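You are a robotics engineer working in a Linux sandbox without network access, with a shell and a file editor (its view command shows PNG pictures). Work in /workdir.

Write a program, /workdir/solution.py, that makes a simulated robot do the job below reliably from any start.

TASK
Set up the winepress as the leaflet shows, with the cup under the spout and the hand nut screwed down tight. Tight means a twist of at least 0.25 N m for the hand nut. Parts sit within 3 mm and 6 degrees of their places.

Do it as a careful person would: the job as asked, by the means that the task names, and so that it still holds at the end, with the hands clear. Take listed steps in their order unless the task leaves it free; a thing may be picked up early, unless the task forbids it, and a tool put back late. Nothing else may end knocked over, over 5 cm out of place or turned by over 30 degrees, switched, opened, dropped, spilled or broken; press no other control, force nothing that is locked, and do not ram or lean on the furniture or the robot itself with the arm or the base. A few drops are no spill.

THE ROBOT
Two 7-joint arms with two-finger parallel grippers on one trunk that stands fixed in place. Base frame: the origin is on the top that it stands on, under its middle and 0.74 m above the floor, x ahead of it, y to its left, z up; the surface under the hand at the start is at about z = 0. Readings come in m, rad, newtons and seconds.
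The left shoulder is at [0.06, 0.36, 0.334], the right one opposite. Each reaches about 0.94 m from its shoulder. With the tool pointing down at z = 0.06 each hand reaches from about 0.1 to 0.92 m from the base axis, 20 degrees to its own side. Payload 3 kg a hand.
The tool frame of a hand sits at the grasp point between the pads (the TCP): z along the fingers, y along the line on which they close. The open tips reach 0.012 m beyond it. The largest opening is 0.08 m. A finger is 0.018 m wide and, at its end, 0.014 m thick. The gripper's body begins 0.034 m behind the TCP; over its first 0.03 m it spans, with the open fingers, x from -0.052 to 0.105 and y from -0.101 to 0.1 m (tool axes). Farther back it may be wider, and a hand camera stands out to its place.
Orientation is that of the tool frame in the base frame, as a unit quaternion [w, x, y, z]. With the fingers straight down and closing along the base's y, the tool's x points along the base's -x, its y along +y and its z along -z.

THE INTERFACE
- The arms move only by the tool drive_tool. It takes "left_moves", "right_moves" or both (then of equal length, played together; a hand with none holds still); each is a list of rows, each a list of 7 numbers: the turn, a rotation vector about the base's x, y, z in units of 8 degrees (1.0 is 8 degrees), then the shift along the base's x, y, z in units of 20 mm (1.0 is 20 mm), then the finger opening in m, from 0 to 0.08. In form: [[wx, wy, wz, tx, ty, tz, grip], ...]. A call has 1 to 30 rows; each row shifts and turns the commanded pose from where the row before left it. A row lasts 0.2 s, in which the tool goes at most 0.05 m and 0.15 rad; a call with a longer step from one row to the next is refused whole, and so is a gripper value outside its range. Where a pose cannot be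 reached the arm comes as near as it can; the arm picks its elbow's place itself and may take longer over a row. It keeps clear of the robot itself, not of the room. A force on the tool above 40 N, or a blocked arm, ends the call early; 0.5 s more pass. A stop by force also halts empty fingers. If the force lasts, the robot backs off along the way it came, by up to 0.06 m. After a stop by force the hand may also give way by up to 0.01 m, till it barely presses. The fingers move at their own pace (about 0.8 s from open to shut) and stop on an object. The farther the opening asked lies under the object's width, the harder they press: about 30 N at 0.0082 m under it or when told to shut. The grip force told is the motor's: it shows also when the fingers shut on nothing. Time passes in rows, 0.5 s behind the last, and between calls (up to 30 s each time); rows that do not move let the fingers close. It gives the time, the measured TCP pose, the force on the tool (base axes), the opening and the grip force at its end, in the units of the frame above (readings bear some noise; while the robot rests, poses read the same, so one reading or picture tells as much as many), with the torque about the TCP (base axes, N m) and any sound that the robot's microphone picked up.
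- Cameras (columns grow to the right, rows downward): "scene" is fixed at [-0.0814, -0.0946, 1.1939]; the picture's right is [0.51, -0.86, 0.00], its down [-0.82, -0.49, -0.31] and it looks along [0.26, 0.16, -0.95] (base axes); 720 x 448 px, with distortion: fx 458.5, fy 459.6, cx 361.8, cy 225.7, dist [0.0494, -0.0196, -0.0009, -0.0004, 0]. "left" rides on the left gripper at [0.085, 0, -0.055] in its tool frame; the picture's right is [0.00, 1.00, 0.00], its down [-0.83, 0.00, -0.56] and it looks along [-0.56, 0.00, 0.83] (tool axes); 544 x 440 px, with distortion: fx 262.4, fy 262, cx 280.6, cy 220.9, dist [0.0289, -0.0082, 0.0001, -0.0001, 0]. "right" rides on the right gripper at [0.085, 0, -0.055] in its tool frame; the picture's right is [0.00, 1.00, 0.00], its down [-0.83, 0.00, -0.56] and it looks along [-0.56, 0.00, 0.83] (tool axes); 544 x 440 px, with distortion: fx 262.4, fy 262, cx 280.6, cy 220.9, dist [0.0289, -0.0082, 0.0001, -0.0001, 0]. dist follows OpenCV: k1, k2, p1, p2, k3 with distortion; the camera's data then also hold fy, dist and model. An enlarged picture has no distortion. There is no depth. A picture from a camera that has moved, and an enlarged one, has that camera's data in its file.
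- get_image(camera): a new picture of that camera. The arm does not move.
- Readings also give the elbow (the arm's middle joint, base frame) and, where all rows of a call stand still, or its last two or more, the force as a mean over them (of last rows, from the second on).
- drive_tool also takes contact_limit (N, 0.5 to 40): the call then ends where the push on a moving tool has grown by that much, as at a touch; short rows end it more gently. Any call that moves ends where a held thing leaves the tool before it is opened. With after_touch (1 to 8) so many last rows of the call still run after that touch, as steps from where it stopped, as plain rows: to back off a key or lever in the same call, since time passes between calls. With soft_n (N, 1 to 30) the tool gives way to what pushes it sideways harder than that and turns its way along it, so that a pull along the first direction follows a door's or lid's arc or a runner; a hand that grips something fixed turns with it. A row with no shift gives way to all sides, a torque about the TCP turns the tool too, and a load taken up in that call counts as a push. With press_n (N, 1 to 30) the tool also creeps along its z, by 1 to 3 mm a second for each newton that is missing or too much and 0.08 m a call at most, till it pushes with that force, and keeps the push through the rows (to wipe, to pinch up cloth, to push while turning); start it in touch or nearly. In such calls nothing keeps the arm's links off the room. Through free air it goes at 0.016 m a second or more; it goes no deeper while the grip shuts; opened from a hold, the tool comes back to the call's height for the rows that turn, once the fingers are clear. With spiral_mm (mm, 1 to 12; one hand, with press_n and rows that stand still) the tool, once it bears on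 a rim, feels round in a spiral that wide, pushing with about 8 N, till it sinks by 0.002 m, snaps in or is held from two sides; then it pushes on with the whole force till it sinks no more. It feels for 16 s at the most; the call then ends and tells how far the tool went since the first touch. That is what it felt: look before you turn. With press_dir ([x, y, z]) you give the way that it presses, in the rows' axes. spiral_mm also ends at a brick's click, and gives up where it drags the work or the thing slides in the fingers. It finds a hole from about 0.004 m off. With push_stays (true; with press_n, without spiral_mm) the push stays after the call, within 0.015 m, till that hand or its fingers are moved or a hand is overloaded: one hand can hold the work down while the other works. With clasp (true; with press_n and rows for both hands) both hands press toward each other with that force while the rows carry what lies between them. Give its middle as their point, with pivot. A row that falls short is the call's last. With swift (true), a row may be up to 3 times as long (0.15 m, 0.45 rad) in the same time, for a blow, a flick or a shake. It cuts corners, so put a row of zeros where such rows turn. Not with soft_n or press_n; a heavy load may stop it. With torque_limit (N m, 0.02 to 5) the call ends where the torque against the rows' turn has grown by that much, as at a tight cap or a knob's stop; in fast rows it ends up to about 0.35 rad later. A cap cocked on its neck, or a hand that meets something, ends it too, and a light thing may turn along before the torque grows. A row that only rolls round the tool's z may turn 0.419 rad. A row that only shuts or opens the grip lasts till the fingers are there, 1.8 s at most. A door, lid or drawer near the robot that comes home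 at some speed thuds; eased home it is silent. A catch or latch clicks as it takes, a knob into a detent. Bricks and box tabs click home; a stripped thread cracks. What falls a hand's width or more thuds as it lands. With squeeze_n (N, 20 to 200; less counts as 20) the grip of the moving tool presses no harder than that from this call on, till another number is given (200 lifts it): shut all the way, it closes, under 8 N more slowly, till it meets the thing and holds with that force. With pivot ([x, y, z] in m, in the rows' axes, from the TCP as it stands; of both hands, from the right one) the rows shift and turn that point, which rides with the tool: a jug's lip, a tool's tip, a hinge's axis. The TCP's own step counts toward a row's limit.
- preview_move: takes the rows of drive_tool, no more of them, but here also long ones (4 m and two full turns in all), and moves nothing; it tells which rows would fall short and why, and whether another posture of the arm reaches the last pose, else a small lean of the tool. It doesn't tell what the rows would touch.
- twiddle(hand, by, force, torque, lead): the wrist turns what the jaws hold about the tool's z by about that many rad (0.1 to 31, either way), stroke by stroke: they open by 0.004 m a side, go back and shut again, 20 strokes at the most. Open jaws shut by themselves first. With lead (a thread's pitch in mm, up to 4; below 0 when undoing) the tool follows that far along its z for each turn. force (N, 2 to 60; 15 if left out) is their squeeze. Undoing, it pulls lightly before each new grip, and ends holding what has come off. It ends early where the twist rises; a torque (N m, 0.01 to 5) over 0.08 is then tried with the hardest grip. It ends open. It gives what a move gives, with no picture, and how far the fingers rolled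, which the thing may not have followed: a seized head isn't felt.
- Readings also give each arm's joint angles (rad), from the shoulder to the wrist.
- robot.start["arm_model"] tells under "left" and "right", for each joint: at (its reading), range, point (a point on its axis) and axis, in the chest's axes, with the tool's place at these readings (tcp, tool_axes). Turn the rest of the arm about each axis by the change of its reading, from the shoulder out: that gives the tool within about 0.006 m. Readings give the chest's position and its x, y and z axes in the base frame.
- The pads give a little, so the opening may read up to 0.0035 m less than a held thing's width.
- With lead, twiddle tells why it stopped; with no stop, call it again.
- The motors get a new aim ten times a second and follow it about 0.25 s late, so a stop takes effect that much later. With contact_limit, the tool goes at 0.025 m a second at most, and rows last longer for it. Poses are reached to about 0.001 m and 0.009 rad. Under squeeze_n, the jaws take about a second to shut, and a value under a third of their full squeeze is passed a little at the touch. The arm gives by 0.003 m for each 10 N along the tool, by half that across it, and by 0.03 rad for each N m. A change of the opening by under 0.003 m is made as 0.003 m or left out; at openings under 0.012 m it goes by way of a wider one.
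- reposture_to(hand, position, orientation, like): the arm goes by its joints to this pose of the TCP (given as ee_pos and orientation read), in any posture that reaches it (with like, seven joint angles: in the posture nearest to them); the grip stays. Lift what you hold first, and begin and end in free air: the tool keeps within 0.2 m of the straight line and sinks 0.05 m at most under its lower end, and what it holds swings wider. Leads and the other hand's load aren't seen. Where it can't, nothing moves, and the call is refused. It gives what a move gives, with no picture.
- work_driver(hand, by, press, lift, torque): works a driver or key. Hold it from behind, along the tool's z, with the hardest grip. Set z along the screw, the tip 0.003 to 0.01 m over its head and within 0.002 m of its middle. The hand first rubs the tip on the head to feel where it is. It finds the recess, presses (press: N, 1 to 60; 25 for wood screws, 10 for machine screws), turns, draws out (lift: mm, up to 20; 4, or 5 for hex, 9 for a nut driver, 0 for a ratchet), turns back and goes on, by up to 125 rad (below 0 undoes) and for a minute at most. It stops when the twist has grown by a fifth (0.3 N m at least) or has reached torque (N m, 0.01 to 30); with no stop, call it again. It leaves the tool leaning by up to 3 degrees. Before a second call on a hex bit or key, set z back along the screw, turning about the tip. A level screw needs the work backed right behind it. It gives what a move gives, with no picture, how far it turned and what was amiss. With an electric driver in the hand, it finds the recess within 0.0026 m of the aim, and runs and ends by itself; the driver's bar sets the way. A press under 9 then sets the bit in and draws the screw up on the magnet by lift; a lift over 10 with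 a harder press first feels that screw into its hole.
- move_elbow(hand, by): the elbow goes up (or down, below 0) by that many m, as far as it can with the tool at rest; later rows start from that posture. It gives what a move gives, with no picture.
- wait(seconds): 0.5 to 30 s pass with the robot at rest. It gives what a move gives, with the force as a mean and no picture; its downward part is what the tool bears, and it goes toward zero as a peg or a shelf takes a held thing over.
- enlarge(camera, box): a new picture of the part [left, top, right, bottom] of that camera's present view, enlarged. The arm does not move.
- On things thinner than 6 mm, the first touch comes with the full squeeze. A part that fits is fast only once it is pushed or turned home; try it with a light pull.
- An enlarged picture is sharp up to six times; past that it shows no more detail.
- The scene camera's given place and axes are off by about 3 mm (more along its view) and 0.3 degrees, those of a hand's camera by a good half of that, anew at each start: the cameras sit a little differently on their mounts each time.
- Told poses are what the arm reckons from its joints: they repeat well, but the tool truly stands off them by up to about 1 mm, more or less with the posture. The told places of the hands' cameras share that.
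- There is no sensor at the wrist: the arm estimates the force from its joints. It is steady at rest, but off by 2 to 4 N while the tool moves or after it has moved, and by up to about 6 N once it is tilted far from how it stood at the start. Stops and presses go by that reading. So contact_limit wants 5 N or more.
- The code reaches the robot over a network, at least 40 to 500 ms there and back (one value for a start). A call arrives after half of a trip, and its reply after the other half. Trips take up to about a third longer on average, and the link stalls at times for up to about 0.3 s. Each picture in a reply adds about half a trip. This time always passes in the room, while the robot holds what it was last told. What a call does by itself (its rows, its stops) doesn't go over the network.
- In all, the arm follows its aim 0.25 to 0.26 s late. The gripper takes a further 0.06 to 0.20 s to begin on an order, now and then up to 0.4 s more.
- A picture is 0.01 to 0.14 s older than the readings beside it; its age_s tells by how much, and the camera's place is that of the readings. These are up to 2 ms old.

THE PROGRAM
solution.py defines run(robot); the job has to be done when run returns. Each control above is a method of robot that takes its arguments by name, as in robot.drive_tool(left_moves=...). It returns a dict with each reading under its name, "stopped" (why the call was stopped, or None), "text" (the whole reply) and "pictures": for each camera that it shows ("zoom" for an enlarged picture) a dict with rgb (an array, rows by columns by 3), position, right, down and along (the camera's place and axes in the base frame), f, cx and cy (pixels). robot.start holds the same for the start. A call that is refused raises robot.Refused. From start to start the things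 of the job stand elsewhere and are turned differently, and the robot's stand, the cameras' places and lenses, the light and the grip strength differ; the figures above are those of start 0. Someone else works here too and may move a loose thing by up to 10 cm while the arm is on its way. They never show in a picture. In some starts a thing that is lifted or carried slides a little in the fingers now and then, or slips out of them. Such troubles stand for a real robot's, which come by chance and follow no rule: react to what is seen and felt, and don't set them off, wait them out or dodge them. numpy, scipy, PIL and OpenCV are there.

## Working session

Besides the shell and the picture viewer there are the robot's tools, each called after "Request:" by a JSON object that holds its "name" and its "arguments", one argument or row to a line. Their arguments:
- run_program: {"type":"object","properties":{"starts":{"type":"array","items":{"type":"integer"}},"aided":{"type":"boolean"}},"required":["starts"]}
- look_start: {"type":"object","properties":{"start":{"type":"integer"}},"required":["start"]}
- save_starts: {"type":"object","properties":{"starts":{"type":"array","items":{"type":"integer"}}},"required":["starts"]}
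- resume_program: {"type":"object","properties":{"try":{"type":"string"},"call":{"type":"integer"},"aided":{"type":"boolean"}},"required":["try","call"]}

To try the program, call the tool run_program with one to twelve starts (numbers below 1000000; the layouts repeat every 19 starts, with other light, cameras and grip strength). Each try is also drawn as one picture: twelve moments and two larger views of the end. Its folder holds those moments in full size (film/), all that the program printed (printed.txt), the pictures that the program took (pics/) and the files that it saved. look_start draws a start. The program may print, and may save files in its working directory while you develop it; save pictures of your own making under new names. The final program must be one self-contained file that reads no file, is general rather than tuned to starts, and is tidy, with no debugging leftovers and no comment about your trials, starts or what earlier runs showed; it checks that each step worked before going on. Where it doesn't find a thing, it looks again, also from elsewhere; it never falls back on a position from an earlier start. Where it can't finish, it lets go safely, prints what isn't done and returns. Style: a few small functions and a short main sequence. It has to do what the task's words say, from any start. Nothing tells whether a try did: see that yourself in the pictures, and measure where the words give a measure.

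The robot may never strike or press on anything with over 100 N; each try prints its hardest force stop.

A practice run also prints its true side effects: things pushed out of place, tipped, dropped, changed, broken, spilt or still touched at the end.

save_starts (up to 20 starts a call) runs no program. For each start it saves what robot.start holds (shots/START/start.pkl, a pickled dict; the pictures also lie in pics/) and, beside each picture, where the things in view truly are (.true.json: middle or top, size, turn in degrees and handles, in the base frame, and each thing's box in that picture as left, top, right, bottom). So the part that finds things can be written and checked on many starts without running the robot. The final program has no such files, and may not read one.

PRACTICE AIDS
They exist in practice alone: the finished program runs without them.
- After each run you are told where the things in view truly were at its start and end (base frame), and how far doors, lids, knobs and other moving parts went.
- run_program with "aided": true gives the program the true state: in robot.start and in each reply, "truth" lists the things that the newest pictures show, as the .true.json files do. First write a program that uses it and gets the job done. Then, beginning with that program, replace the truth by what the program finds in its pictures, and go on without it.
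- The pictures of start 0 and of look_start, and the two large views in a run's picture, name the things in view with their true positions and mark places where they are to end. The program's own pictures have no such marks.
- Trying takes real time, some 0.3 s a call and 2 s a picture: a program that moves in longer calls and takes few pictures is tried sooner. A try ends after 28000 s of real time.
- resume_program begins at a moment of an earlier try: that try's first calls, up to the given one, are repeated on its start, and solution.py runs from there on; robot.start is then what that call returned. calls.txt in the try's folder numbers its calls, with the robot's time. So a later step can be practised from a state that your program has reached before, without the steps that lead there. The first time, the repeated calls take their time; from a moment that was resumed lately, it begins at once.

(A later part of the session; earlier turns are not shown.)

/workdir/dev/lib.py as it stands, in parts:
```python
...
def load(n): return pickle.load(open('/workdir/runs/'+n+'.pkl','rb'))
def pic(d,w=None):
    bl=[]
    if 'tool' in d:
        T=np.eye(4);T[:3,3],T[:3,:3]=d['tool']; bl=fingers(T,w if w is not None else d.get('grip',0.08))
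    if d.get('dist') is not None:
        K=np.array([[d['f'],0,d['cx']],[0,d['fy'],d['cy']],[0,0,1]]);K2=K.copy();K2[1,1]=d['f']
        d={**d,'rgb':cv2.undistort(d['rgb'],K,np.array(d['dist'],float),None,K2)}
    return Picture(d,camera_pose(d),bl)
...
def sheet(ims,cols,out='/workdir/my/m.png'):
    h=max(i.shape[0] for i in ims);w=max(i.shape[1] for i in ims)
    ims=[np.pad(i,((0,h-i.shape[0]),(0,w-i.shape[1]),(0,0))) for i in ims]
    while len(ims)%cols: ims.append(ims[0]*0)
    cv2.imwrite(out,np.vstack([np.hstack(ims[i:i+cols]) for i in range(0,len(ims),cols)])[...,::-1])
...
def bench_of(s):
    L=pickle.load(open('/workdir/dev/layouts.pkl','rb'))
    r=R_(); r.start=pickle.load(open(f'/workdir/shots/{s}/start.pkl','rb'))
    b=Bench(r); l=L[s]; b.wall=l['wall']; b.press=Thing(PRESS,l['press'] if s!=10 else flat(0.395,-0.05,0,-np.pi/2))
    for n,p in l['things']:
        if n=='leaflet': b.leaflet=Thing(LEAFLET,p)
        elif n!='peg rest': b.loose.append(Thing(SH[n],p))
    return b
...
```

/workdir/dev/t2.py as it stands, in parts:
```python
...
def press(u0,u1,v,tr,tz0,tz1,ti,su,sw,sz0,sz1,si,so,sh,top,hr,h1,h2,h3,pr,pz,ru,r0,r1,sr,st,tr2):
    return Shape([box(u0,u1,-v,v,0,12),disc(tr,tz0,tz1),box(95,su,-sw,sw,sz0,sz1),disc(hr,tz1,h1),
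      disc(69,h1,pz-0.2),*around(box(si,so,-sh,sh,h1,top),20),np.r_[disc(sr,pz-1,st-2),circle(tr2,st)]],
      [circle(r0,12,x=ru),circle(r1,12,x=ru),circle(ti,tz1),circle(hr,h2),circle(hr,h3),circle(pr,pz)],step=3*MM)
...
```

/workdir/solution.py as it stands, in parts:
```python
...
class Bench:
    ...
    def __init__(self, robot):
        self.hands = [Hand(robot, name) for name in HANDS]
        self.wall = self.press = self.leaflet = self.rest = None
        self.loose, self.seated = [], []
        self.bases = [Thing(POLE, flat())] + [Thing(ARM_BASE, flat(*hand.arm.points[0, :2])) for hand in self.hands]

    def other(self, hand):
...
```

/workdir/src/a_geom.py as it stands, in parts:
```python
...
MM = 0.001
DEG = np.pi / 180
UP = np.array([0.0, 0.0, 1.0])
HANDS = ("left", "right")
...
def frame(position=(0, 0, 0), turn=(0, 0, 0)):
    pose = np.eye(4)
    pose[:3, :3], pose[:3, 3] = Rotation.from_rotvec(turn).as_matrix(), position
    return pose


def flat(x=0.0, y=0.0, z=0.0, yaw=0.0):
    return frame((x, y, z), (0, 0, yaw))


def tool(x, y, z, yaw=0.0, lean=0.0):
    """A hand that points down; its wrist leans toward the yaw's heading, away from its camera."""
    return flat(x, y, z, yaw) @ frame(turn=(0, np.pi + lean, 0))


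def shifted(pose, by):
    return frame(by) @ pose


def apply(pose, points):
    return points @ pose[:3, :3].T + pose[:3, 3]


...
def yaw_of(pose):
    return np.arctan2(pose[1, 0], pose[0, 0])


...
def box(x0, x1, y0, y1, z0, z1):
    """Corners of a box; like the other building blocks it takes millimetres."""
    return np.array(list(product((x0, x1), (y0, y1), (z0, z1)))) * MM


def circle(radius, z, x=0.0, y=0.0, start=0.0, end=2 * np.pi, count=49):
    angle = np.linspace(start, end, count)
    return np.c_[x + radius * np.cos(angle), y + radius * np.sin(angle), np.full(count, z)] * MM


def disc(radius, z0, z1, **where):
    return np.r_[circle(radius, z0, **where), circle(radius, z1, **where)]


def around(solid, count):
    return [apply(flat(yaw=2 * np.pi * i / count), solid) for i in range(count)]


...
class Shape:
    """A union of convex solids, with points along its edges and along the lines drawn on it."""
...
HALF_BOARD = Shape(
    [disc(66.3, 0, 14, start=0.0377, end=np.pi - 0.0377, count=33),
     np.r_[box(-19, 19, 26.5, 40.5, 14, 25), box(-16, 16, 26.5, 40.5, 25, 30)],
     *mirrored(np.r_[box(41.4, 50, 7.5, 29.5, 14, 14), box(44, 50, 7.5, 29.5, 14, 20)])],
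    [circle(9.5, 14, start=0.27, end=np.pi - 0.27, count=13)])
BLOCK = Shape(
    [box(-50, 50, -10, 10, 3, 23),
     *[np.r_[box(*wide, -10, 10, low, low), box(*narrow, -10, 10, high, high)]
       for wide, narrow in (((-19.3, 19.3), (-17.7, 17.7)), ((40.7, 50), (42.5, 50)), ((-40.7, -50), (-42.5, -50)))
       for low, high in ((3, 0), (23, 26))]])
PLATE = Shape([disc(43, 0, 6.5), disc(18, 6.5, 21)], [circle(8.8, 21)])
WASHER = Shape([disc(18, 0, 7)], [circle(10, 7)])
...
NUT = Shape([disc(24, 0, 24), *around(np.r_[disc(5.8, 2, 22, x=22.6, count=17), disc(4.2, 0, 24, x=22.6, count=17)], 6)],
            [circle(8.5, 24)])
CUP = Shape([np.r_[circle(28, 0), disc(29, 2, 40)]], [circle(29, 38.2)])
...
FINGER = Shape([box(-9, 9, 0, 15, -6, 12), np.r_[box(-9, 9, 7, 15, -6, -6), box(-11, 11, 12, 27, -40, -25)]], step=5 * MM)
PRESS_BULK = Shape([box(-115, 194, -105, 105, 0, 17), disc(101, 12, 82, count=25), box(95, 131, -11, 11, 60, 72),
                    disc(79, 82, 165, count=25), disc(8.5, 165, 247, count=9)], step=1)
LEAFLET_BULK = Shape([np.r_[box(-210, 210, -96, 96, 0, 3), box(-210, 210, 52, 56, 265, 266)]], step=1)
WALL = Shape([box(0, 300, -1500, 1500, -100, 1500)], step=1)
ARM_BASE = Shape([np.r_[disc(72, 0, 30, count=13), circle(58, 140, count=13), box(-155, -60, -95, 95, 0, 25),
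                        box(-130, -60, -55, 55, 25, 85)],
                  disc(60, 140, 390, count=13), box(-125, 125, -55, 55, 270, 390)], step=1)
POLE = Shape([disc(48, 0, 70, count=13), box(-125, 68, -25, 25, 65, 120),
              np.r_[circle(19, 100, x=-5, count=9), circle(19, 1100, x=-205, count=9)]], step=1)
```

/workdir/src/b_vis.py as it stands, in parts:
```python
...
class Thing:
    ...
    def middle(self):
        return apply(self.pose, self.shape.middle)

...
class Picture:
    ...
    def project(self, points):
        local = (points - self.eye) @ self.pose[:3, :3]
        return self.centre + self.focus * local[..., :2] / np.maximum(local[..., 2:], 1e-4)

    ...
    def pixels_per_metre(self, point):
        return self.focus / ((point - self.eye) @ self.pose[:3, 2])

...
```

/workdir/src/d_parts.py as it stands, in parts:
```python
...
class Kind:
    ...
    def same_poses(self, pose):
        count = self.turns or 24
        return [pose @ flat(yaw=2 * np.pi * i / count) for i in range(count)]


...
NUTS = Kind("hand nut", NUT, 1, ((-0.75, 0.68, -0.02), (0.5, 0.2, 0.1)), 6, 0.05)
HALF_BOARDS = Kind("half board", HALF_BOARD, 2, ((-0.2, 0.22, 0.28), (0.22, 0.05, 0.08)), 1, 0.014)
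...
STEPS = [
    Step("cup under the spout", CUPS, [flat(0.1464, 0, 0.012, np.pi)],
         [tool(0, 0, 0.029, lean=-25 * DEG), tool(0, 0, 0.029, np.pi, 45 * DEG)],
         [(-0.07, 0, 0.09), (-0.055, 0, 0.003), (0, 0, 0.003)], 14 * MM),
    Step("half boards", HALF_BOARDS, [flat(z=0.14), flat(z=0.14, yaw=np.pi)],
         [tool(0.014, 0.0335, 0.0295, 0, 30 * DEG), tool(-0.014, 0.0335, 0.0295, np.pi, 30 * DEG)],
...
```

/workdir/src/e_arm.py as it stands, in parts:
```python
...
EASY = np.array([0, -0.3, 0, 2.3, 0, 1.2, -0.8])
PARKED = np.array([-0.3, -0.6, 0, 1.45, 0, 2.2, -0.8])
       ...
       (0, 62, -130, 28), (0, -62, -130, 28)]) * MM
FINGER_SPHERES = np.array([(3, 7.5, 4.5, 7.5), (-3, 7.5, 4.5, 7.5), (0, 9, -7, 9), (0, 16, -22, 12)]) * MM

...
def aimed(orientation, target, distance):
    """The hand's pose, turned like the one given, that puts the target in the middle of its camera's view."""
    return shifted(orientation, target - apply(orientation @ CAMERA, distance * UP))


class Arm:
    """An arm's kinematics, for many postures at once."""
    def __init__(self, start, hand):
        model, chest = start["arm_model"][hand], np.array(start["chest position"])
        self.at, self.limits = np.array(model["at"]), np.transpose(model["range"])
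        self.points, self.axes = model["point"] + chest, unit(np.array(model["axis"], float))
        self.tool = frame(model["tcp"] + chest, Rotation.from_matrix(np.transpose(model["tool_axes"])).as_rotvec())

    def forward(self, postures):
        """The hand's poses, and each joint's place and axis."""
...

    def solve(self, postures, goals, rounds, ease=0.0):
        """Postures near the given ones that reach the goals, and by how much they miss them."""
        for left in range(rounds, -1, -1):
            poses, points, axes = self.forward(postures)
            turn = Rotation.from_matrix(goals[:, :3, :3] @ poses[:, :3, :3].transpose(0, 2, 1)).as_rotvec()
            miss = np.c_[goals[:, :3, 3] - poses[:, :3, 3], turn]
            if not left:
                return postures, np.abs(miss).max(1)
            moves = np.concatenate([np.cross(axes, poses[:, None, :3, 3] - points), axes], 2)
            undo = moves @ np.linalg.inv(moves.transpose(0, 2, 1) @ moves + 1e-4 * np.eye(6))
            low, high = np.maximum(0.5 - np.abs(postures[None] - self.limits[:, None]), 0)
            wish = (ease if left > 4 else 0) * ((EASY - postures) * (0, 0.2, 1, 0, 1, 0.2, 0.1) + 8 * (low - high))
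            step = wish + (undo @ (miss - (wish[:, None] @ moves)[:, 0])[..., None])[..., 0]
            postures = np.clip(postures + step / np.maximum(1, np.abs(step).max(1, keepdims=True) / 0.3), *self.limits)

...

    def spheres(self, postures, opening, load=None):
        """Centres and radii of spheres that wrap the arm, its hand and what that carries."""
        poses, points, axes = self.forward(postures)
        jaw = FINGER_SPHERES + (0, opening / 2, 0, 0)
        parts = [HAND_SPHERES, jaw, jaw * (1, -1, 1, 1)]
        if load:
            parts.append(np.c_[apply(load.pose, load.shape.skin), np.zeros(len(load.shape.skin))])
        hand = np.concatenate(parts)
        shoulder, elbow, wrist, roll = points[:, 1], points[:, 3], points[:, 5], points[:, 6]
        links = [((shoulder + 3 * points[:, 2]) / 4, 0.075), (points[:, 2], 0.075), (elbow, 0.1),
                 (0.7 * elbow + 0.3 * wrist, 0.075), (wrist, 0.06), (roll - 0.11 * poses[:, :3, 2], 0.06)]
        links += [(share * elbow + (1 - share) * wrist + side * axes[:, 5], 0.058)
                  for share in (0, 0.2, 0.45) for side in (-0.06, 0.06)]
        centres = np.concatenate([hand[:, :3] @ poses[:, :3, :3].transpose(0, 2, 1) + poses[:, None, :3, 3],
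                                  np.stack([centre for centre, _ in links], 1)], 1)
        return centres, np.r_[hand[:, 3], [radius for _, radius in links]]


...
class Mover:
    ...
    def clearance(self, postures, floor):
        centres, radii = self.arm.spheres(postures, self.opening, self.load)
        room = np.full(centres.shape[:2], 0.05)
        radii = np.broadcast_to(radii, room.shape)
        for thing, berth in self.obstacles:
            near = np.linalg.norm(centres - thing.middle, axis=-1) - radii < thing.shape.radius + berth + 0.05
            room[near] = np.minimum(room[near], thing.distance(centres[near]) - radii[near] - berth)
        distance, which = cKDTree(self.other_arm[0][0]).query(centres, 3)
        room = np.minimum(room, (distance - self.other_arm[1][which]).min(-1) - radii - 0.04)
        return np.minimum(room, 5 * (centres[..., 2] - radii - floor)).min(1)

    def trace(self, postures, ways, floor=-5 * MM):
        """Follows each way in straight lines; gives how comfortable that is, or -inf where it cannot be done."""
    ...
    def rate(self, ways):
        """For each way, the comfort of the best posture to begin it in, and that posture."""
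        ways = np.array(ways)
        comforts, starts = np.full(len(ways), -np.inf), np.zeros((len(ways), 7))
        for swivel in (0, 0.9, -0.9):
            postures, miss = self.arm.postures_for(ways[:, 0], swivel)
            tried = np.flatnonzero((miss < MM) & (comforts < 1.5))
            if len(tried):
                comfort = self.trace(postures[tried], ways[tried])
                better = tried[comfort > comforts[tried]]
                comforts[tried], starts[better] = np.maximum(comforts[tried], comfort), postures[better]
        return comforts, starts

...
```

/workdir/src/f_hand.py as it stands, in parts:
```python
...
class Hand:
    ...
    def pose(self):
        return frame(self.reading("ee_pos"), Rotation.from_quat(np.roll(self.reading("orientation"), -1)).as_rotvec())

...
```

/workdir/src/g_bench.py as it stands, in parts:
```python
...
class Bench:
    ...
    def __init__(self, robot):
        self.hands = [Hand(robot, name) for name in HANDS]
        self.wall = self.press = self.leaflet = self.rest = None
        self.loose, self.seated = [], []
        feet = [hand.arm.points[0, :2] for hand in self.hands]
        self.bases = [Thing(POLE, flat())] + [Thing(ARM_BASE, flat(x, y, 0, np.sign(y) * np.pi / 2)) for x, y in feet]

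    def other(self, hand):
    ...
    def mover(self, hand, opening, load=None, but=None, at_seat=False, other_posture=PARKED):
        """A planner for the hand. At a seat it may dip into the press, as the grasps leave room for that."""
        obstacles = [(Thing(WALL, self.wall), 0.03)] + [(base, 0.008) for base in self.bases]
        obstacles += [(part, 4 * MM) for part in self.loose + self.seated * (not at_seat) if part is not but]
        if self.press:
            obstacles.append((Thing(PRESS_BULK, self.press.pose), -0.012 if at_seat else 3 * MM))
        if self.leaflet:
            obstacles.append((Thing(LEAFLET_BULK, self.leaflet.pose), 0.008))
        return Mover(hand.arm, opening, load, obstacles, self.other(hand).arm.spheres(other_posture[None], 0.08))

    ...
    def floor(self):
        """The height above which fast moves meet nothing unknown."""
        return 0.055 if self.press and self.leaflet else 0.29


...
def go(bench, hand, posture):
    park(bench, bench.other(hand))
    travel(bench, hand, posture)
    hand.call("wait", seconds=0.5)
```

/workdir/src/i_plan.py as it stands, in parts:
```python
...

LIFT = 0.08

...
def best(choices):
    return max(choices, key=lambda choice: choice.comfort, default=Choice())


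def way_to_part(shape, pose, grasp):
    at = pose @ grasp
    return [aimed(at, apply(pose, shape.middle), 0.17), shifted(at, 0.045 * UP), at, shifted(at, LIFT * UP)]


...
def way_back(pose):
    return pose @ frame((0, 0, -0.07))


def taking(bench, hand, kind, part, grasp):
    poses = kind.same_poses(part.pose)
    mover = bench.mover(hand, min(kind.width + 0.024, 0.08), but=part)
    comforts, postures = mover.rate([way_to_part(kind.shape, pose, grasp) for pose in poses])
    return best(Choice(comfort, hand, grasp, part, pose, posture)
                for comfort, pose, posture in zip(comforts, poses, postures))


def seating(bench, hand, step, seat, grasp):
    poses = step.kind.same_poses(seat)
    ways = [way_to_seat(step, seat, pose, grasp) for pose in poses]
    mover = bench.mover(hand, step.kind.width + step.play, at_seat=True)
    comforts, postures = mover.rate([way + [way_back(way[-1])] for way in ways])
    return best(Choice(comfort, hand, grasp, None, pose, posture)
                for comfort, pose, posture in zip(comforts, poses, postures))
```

View /workdir/my/m.png

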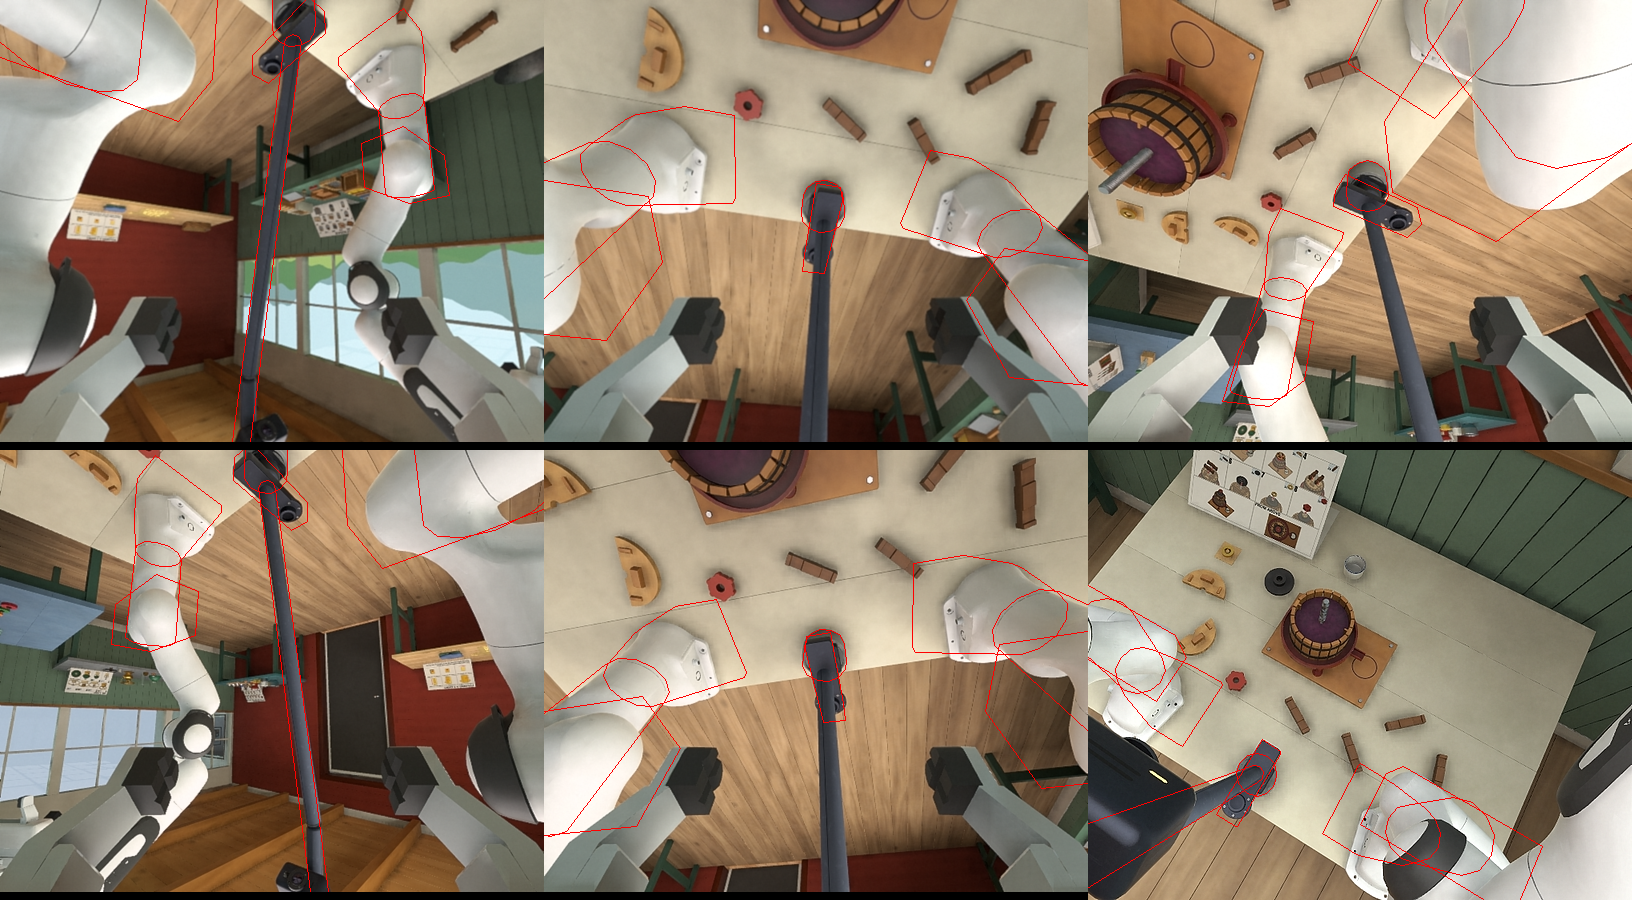

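```bash
cd /workdir; python - <<'EOF'
p='src/a_geom.py'; s=open(p).read()
s=s.replace('''np.r_[disc(72, 0, 30, count=13), circle(58, 140, count=13), box(-155, -60, -95, 95, 0, 25),
                        box(-130, -60, -55, 55, 25, 85)],''','''np.r_[disc(80, 0, 60, count=13), circle(60, 140, count=13), box(-108, -60, -72, 72, 0, 30)],''')
open(p,'w').write(s)
EOF
cat > dev/t13.py <<'EOF'
exec(open('dev/lib.py').read())
for s in [int(a) for a in sys.argv[1:]] or range(19):
    b=bench_of(s); out=[]
    for step in STEPS:
        S=np.array([[seating(b,h,step,b.press.pose@seat,g).comfort for h in b.hands for g in step.grasps] for seat in step.seats])
        if np.isinf(S.max(1)).any(): out.append('NOSEAT '+step.name)
        if step.name=='upper blocks': continue
        for part in b.loose:
            if part.shape is step.kind.shape:
                T=np.array([taking(b,h,step.kind,part,g).comfort for h in b.hands for g in step.grasps])
                c=np.minimum(S,T).max(1)
                if np.isinf(c).any(): out.append('%s(%.2f,%.2f,%.0f)%s'%(step.name[:6],*part.middle[:2],np.degrees(yaw_of(part.pose)),'one seat' if np.isfinite(c).any() else 'relay' if np.isfinite(T).any() else 'NOPICK'))
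    print(s,' '.join(out))
EOF
export OMP_NUM_THREADS=1 OPENBLAS_NUM_THREADS=1; python dev/t13.py
```

```text
0 half b(0.23,0.33,161)NOPICK
1 hand n(0.14,0.18,160)NOPICK
2 lower (0.19,-0.35,151)NOPICK
3 lower (0.24,-0.39,38)NOPICK
4 hand n(0.21,0.44,-143)NOPICK
5 NOSEAT cup under the spout cup un(0.33,-0.22,-168)relay lower (0.13,0.12,-83)NOPICK lower (0.07,-0.12,-30)NOPICK lower (0.20,-0.23,54)NOPICK
6 half b(0.19,0.29,-73)NOPICK half b(0.36,0.28,-69)NOPICK
7 half b(0.30,0.37,97)NOPICK
8 lower (0.11,-0.14,76)NOPICK hand n(0.33,0.40,-32)NOPICK
9 half b(0.27,0.34,-22)one seat
10 NOSEAT cup under the spout cup un(0.38,-0.26,104)NOPICK half b(0.23,0.03,-87)one seat pressu(0.33,0.45,-145)NOPICK
11 NOSEAT cup under the spout cup un(0.37,-0.30,61)relay half b(0.11,0.20,86)one seat half b(0.28,0.19,-111)one seat lower (0.28,-0.48,58)NOPICK
12 half b(0.18,0.27,173)NOPICK half b(0.36,0.45,-84)one seat
13 half b(0.15,0.14,-76)one seat lower (0.12,-0.02,-154)NOPICK
14 half b(0.36,0.48,42)one seat half b(0.32,0.29,84)NOPICK
15 lower (0.20,-0.20,-149)NOPICK
16 half b(0.10,0.19,-164)NOPICK
17 half b(0.29,0.33,-125)one seat hand n(0.30,0.46,130)NOPICK
18 lower (0.28,-0.50,98)NOPICK
```

```bash
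cd /workdir; cat > dev/t17.py <<'EOF'
exec(open('dev/lib.py').read())
rng=np.random.default_rng(0)
def wide_rate(m,ways,n=12):
    ways=np.repeat(np.array(ways),n,0)
    lo,hi=m.arm.limits
    q=rng.uniform(lo+0.3,hi-0.3,(len(ways),7)); q[:,3]=2.4; q[:,5]=rng.uniform(0,1.8,len(q)); q[:,0]*=0.7
    q,miss=m.arm.solve(q,ways[:,0],40); ok=miss<MM
    c=np.full(len(ways),-np.inf)
    if ok.any(): c[ok]=m.trace(q[ok],ways[ok])
    return c.max(),q[c.argmax()]
cases=[(0,.23,.33),(1,.14,.18),(2,.19,-.35),(3,.24,-.39),(4,.21,.44),(5,.13,.12),(5,.07,-.12),(5,.2,-.23),(6,.19,.29),(6,.36,.28),(7,.3,.37),(8,.11,-.14),(8,.33,.4),(10,.33,.45),(11,.28,-.48),(12,.18,.27),(13,.12,-.02),(14,.32,.29),(15,.2,-.2),(16,.1,.19),(17,.3,.46),(18,.28,-.5)]
for s,x,y in cases:
    b=bench_of(s); part=min(b.loose,key=lambda p:np.linalg.norm(p.middle[:2]-(x,y))); step=next(z for z in STEPS if z.kind.shape is part.shape); k=step.kind
    base={HALF_BOARD:(0,0.0335,0.03),BLOCK:(0,0,0.02),NUT:(0,0,0.017),PLATE:(0,0,0.021)}[k.shape]
    out=''
    for h in b.hands:
        m=b.mover(h,min(k.width+0.024,0.08),but=part); out+=' '+h.name[0]+':'
        for lean in (-45,-25,0,25,45):
            poses=k.same_poses(part.pose)[::1 if k.turns else 3]
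            gs=[tool(*base,yw+(30*DEG if k is NUTS else 0),lean*DEG) for yw in ((0,np.pi) if k is HALF_BOARDS else (0,))]
            ways=[way_to_part(k.shape,p,g) for p in poses for g in gs]
            c0=m.rate(ways)[0].max(); c,q=wide_rate(m,ways,24 if len(ways)<4 else 8)
            out+=' %4.1f/%4.1f'%(c0,c)
    print(s,k.name[:5],(x,y),out.replace('-inf','  --'))
EOF
export OMP_NUM_THREADS=1 OPENBLAS_NUM_THREADS=1; time python dev/t17.py
```

```text
0 half  (0.23, 0.33)  l:   --/  --   --/  --   --/  --   --/  --  1.4/ 1.4 r:   --/  --   --/  --  0.9/ 1.5  1.0/ 1.1   --/ 0.8
1 hand  (0.14, 0.18)  l:   --/  --   --/  --   --/  --   --/  --   --/  -- r:   --/  --   --/  --   --/  --  1.8/ 1.8   --/  --
2 block (0.19, -0.35)  l:   --/  --   --/  --   --/  --   --/  --   --/  -- r:   --/  --   --/  --   --/  --   --/  --   --/  --
3 block (0.24, -0.39)  l:   --/  --   --/  --   --/ 1.2   --/  --   --/  -- r:   --/  --   --/  --   --/  --   --/  --  0.8/ 1.3
4 hand  (0.21, 0.44)  l:   --/  --   --/  --   --/  --   --/  --  1.4/ 1.3 r:   --/  --   --/  --   --/  --   --/  --   --/  --
5 block (0.13, 0.12)  l:   --/  --   --/  --   --/  --   --/  --   --/  -- r:   --/  --   --/  --  1.3/ 1.1   --/  --   --/  --
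5 block (0.07, -0.12)  l:   --/  --   --/  --  1.4/ 1.4   --/  --   --/ 0.9 r:   --/  --   --/  --   --/  --   --/  --   --/  --
5 block (0.2, -0.23)  l:   --/  --   --/  --  1.4/ 1.3  1.6/ 1.5   --/  -- r:   --/  --   --/  --   --/  --   --/  --   --/  --
6 half  (0.19, 0.29)  l:   --/  --   --/  --   --/  --   --/  --   --/  -- r:   --/  --  1.1/ 1.1   --/  --   --/ 0.2   --/ 0.8
6 half  (0.36, 0.28)  l:   --/  --   --/ 1.0   --/ 0.4  1.3/ 1.3   --/  -- r:   --/  --   --/  --  1.5/ 1.5   --/ 0.9   --/  --
7 half  (0.3, 0.37)  l:   --/  --   --/  --   --/ 0.9   --/  --   --/ 0.2 r:   --/  --   --/  --  1.2/ 1.3   --/  --   --/  --
8 block (0.11, -0.14)  l:   --/  --   --/ 0.8  1.2/ 1.3   --/ 0.7   --/  -- r:   --/  --   --/  --   --/  --   --/  --   --/  --
8 hand  (0.33, 0.4)  l:   --/  --  1.0/ 0.9   --/ 1.1  1.7/ 1.7  1.9/ 1.9 r:   --/  --  1.2/  --   --/  --  1.3/ 0.7   --/  --
10 press (0.33, 0.45)  l:   --/  --  1.8/ 1.7   --/ 0.9  1.8/ 1.8  2.0/ 2.0 r:   --/  --   --/  --   --/  --  0.9/ 0.4   --/  --
11 block (0.28, -0.48)  l:   --/  --   --/  --   --/  --   --/  --   --/  -- r:   --/  --   --/  --   --/  --   --/ 0.7   --/  --
12 half  (0.18, 0.27)  l:   --/  --   --/  --   --/  --   --/  --   --/  -- r:   --/  --   --/  --   --/  --   --/  --   --/  --
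13 block (0.12, -0.02)  l:   --/  --   --/  --   --/  --   --/  --   --/  -- r:   --/  --   --/  --   --/  --   --/  --   --/  --
14 half  (0.32, 0.29)  l:   --/  --   --/  --   --/  --   --/ 0.9   --/  -- r:   --/  --   --/ 1.2  1.8/ 1.8   --/  --   --/  --
15 block (0.2, -0.2)  l:   --/  --   --/  --  1.0/ 1.0   --/  --   --/  -- r:   --/  --   --/  --   --/  --   --/  --   --/  --
16 half  (0.1, 0.19)  l:   --/  --   --/  --   --/  --   --/  --   --/  -- r:   --/  --   --/  --   --/  --   --/  --   --/  --
17 hand  (0.3, 0.46)  l:   --/  --  1.4/ 0.6   --/ 1.1  1.4/ 1.3  1.9/ 1.9 r:   --/  --   --/  --   --/  --   --/  --   --/  --
18 block (0.28, -0.5)  l:   --/  --   --/  --   --/  --   --/  --   --/  -- r:   --/  --   --/  --   --/  --   --/ 0.7  1.0/ 1.7
real	0m14.400s
user	0m14.223s
sys	0m0.103s
```

```bash
cd /workdir; python - <<'EOF'
p='src/e_arm.py'; s=open(p).read()
a=s.index("        shoulder, elbow, wrist, roll"); b=s.index("        centres = np.concatenate([hand[:, :3]")
s=s[:a]+'''        shoulder, upper, elbow, wrist, roll = (points[:, i] for i in (1, 2, 3, 5, 6))
        links = [((shoulder + 3 * upper) / 4, 0.068), (upper, 0.068), (roll - 0.107 * poses[:, :3, 2], 0.052)]
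        links += [(elbow + side * axes[:, 3], 0.066) for side in (-0.055, 0, 0.055)]
        links += [(wrist - back * axes[:, 7 - 3] * self.outward + side * axes[:, 5], radius) for back, side, radius in FOREARM_SPHERES]
'''+s[b:]
s=s.replace("axes[:, 7 - 3] * self.outward","forearm").replace("        links = [((shoulder + 3 * upper)","        forearm = axes[:, 4] * np.sign(((wrist - elbow) * axes[:, 4]).sum(1, keepdims=True))\n        links = [((shoulder + 3 * upper)")
s=s.replace("FINGER_SPHERES = ","FOREARM_SPHERES = np.array([(300, 0, 66), (230, 0, 62), (165, 35, 52), (115, 72, 38), (65, 82, 42), (0, 75, 60),\n                            (0, 0, 58)]) * MM\nFINGER_SPHERES = ",1)
open(p,'w').write(s)
EOF
cat > dev/t18.py <<'EOF'
exec(open('dev/lib.py').read())
ims=[]
for s in (0,11):
    st=pickle.load(open(f'shots/{s}/start.pkl','rb')); p=pic(st['pictures']['scene']); im=cv2.resize(p.rgb.astype(np.uint8),None,fx=1.15,fy=1.15)
    for h in HANDS:
        c,r=Arm(st,h).spheres(np.array([st[h+'_joint angles']]),0.08)
        for x,y in zip(c[0],r):
            u=p.project(x)*1.15; cv2.circle(im,(int(u[0]),int(u[1])),int(y*p.pixels_per_metre(x)*1.15),(255,0,0),1)
    ims.append(im)
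E=load('012_start0/x1'); b=bench_of(0)
for k,h in (('left1',b.hands[1]),('right1',b.hands[0])):
    p=pic(E[k]); im=cv2.resize(p.rgb.astype(np.uint8),None,fx=1.15,fy=1.15); c,r=h.arm.spheres(PARKED[None],0.08)
    for x,y in zip(c[0],r):
        u=p.project(x)*1.15
        if np.abs(u).max()<3000: cv2.circle(im,(int(u[0]),int(u[1])),int(abs(y*p.pixels_per_metre(x))*1.15),(255,0,0),1)
    ims.append(im)
sheet(ims,2)
EOF
export OMP_NUM_THREADS=1 OPENBLAS_NUM_THREADS=1; python dev/t18.py
```

```text
(no output)
```

View /workdir/my/m.png

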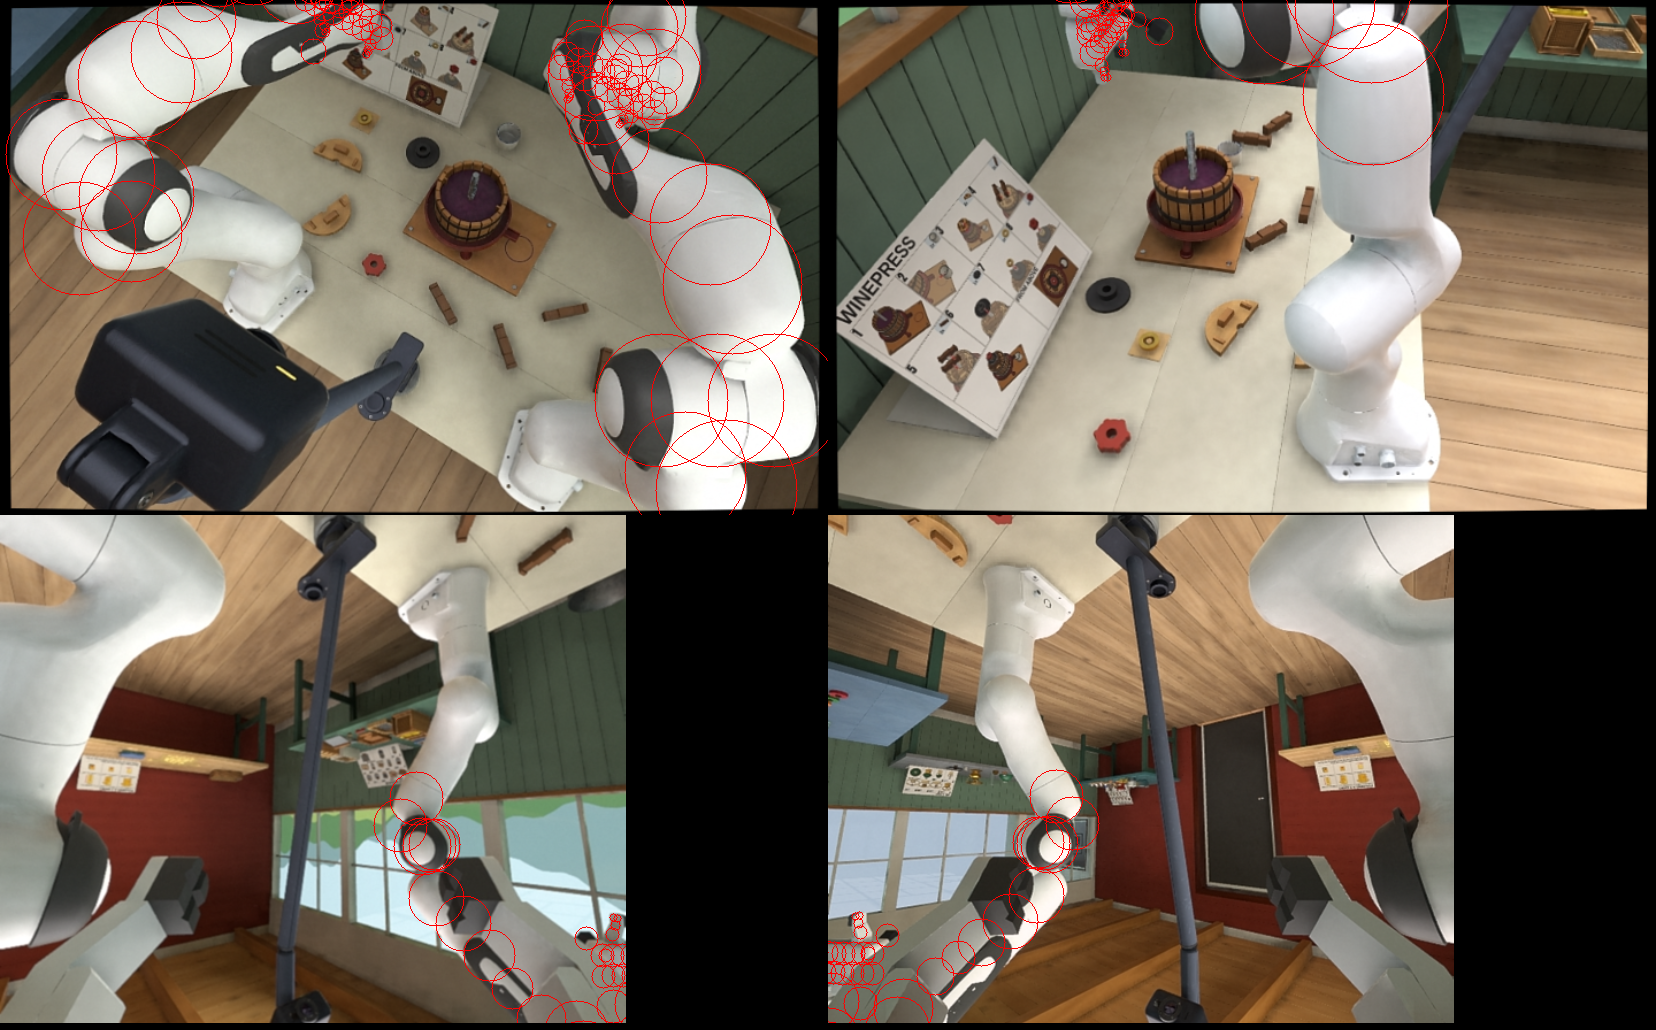

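```bash
cd /workdir; python - <<'EOF'
p='src/a_geom.py'; s=open(p).read()
s=s.replace("box(-108, -60, -72, 72, 0, 30)],","box(-72, 72, -108, 108, 0, 30)],").replace("box(-125, 125, -55, 55, 270, 390)]","box(-50, 50, -125, 125, 275, 385)]")
a=s.index("PRESS_BULK"); b=s.index("LEAFLET_BULK")
s=s[:a]+'''PRESS_BULK = Shape([box(-115, 194, -105, 105, 0, 13), disc(101, 12, 82, count=25), box(95, 131, -11, 11, 60, 72),
                    disc(79, 82, 140, count=25), *around(box(68, 77, -21, 21, 140, 165), 12),
                    disc(8, 140, 247, count=13)], step=1)
'''+s[b:]
open(p,'w').write(s)

p='src/e_arm.py'; s=open(p).read()
s=s.replace("""        links += [(wrist - back * forearm + side * axes[:, 5], radius) for back, side, radius in FOREARM_SPHERES]
""","""        links += [(wrist - back * forearm + self.side * aside * axes[:, 5], radius)
                  for back, aside, radius in FOREARM_SPHERES]
""")
s=s.replace("""        self.tool = frame(""","""        self.side = np.sign(self.axes[0, 2])
        self.tool = frame(""")
a=s.index("    def solve("); b=s.index("    def spheres(")
s=s[:a]+'''    def solve(self, postures, goals, rounds):
        """Postures near the given ones that reach the goals, and by how much they miss them."""
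        for left in range(rounds, -1, -1):
            poses, points, axes = self.forward(postures)
            turn = Rotation.from_matrix(goals[:, :3, :3] @ poses[:, :3, :3].transpose(0, 2, 1)).as_rotvec()
            miss = np.c_[goals[:, :3, 3] - poses[:, :3, 3], turn]
            if not left:
                return postures, np.abs(miss).max(1)
            moves = np.concatenate([np.cross(axes, poses[:, None, :3, 3] - points), axes], 2)
            undo = moves @ np.linalg.inv(moves.transpose(0, 2, 1) @ moves + 1e-4 * np.eye(6))
            low, high = np.maximum(0.4 - np.abs(postures[None] - self.limits[:, None]), 0)
            wish = (low - high) * (left > 4)
            step = wish + (undo @ (miss - (wish[:, None] @ moves)[:, 0])[..., None])[..., 0]
            postures = np.clip(postures + step / np.maximum(1, np.abs(step).max(1, keepdims=True) / 0.3), *self.limits)

    def postures_for(self, goals, swivel):
        """Postures that reach the goals, with the elbow swung aside by about the swivel."""
        reach = goals[:, :2, 3] - self.points[0, :2]
        heading, yaw = np.arctan2(reach[:, 1], reach[:, 0]), np.arctan2(-goals[:, 0, 1], goals[:, 1, 1])
        postures = np.tile(EASY + swivel * np.array([-0.9, 0.4 * swivel, 1, 0, -0.5, 0, 0]), (len(goals), 1))
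        postures[:, 0] += self.side * heading
        postures[:, 6] += (self.side * (heading - yaw) - EASY[6] + np.pi) % (2 * np.pi) - np.pi
        return self.solve(np.clip(postures, *self.limits), goals, 24)

'''+s[b:]
s=s.replace("for swivel in (0, 0.9, -0.9):","for swivel in (0, 0.7, -0.7, 1.5, -1.5):")
s=s.replace("- radii - 0.04)","- radii - 0.015)")
open(p,'w').write(s)

p='src/g_bench.py'; s=open(p).read()
s=s.replace("""        feet = [hand.arm.points[0, :2] for hand in self.hands]
        self.bases = [Thing(POLE, flat())] + [Thing(ARM_BASE, flat(x, y, 0, np.sign(y) * np.pi / 2)) for x, y in feet]
""","""        self.bases = [Thing(POLE, flat())] + [Thing(ARM_BASE, flat(*hand.arm.points[0, :2])) for hand in self.hands]
""").replace("[(base, 0.008) for base in self.bases]","[(base, 2 * MM) for base in self.bases]").replace("-0.012 if at_seat else 3 * MM","0 if at_seat else 4 * MM").replace("0.055 if self.press","0.048 if self.press")
s=s.replace("At a seat it may dip into the press, as the grasps leave room for that.","At a seat it may come close to the press and to the parts on it.")
open(p,'w').write(s)
EOF
cat > src/d_parts.py <<'EOF'


# ---------------------------------------------------------------- the parts and their seats

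def pinch(x, y, sole, yaw=0, lean=0):
    """A grasp in a part's frame (mm, degrees): the pads' middle over x, y, and the finger tips' lowest edge at sole."""
    height = sole + 7 * np.cos(lean * DEG) + 9 * abs(np.sin(lean * DEG))
    return tool(x * MM, y * MM, height * MM, yaw * DEG, lean * DEG) @ frame((0, 0, -5 * MM))


@dataclass(eq=False)
class Kind:
    """A kind of loose part.

    turns: in how many turns about its axis it looks the same (0: in any).
    grasps: ways to take it off the table, where it has the given width between the pads.
    """
    name: str
    shape: Shape
    count: int
    colour: tuple
    turns: int
    width: float
    grasps: list
    stances: tuple = (flat(),)

    def same_poses(self, pose):
        count = self.turns or 18
        return [pose @ flat(yaw=2 * np.pi * i / count) for i in range(count)]


LEANS = (0, 22, 45, 60, -25)
PLATES = Kind("pressure plate", PLATE, 1, ((-1.3, -0.02, -0.1), (0.35, 0.05, 0.06)), 0, 0.036,
              [pinch(0, 0, 8.5, 0, lean) for lean in LEANS])
NUTS = Kind("hand nut", NUT, 1, ((-0.75, 0.68, -0.02), (0.5, 0.2, 0.1)), 6, 0.05,
            [pinch(0, 0, 5, 30, lean) for lean in LEANS])
HALF_BOARDS = Kind("half board", HALF_BOARD, 2, ((-0.2, 0.22, 0.28), (0.22, 0.05, 0.08)), 1, 0.014,
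                   [pinch(x, 33.5, 15, yaw, lean) for x in (0, -10, 10) for yaw in (0, 180) for lean in LEANS])
BLOCKS = Kind("block", BLOCK, 4, ((-0.7, 0.28, 0.2), (0.35, 0.09, 0.14)), 2, 0.02,
              [pinch(x, 0, 7, 0, lean) for x in (0, -40, 40) for lean in LEANS])
WASHERS = Kind("washer", WASHER, 1, ((-0.2, 0.17, 0.56), (0.4, 0.08, 0.13)), 0, 0.036,
               [pinch(0, 0, 0, 0, lean) for lean in LEANS[:2]], (flat(z=0.008), flat()))
CUPS = Kind("cup", CUP, 1, ((-0.4, -0.02, -0.09), (0.4, 0.035, 0.045)), 0, 0.058,
            [pinch(0, 0, 15, 0, lean) for lean in LEANS])
KINDS = (PLATES, NUTS, HALF_BOARDS, BLOCKS, WASHERS, CUPS)


@dataclass(eq=False)
class Step:
    """A step of the leaflet.

    seats: where the parts go, in the press's frame (x from the spindle toward the spout).
    grasps: those that leave the hand room at the seat.
    way: offsets from the seat through which the part comes in; it is aligned at the last one.
    play: by how much the fingers open to let go.
    """
    name: str
    kind: Kind
    seats: list
    grasps: list
    way: list
    play: float = 6 * MM


STEPS = [
    Step("cup under the spout", CUPS, [flat(0.1464, 0, 0.012)], [pinch(0, 0, 15, 0, lean) for lean in (-25, 22, 45)],
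         [(0.03, 0, 0.075), (0.025, 0, 0.004), (0, 0, 0.004)], 12 * MM),
    Step("half boards", HALF_BOARDS, [flat(z=0.14), flat(z=0.14, yaw=np.pi)],
         [pinch(11.5, 33.5, 14.8, 0, 30), pinch(-11.5, 33.5, 14.8, 180, 30)],
         [(0, 0.02, 0.125), (0, 0.02, 0.034), (0, 0.002, 0.032)], 5 * MM),
    Step("lower blocks", BLOCKS, [flat(0.03, 0, 0.154, np.pi / 2), flat(-0.03, 0, 0.154, np.pi / 2)],
         [pinch(50, 0, 13), pinch(47.5, 0, 13, 0, 20)],
         [(0, 0, 0.115), (0, 0, 0.024)]),
    Step("upper blocks", BLOCKS, [flat(0, 0.03, 0.174), flat(0, -0.03, 0.174)],
         [pinch(40, 0, 9), pinch(32, 0, 9, 0, 20), pinch(25, 0, 9, 0, 45)],
         [(0, 0, 0.095), (0, 0, 0.015)]),
    Step("pressure plate", PLATES, [flat(z=0.2)], PLATES.grasps[:2], [(0, 0, 0.085), (0, 0, 0.053)], 12 * MM),
    Step("washer", WASHERS, [flat(z=0.221)], WASHERS.grasps[:1], [(0, 0, 0.065), (0, 0, 0.032)], 12 * MM),
    Step("hand nut", NUTS, [flat(z=0.238)], NUTS.grasps[:2], [(0, 0, 0.05), (0, 0, 0.015)], 12 * MM),
]
NUT_DOWN = flat(z=0.228)
EOF
python - <<'EOF'
p='/workdir/src/i_plan.py'; s=open(p).read()
s=s.replace("LIFT = 0.08","LIFT = 0.06")
s=s.replace('''def way_to_part(shape, pose, grasp):
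    at = pose @ grasp
    return [aimed(at, apply(pose, shape.middle), 0.17), shifted(at, 0.045 * UP), at, shifted(at, LIFT * UP)]
''','''def way_to_part(shape, pose, grasp):
    at = pose @ grasp
    return [way_back(at), at, shifted(at, LIFT * UP)]
''')
s=s.replace("def seating(bench, hand, step, seat, grasp):","def seating(bench, hand, step, seat, grasp, part=None):").replace("step.play, at_seat=True)","step.play, but=part, at_seat=True)")
open(p,'w').write(s)
EOF
cat > dev/t13.py <<'EOF'
exec(open('dev/lib.py').read())
for s in [int(a) for a in sys.argv[1:]] or range(19):
    b=bench_of(s); out=[]; t0=time.time()
    for step in STEPS:
        S=np.array([[seating(b,h,step,b.press.pose@seat,g,next((p for p in b.loose if p.shape is CUP),None)).comfort for h in b.hands for g in step.grasps] for seat in step.seats])
        if S.max(1).min()<1: out.append('SEAT '+step.name+str(S.round(1)))
        if step.name=='upper blocks': continue
        for part in b.loose:
            if part.shape is step.kind.shape:
                T=np.array([taking(b,h,step.kind,part,g).comfort for h in b.hands for g in step.grasps])
                c=np.minimum(S,T).max(1)
                if np.isinf(c).all():
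                    r=best(taking(b,h,step.kind,part,g) for h in b.hands for g in step.kind.grasps)
                    out.append('%s(%.2f,%.2f,%.0f)%.1f'%(step.name[:6],*part.middle[:2],np.degrees(yaw_of(part.pose)),r.comfort))
    print(s,' '.join(out),round(time.time()-t0))
EOF
export OMP_NUM_THREADS=1 OPENBLAS_NUM_THREADS=1; python dev/t13.py
```

```text
0  5
1  4
2 lower (0.19,-0.35,151)1.6 6
3 half b(0.61,-0.09,-149)2.0 7
4 hand n(0.21,0.44,-143)1.4 5
5  5
6 half b(0.19,0.29,-73)1.9 7
7 half b(0.30,0.37,97)1.9 6
8 half b(0.23,0.25,137)1.9 lower (0.11,-0.14,76)1.8 8
9  5
10  5
11  5
12 half b(0.18,0.27,173)1.3 7
13 half b(0.15,0.14,-76)2.0 lower (0.12,-0.02,-154)-inf 8
14  5
15 lower (0.20,-0.20,-149)1.7 6
16 half b(0.10,0.19,-164)-inf 7
17  5
18  5
```

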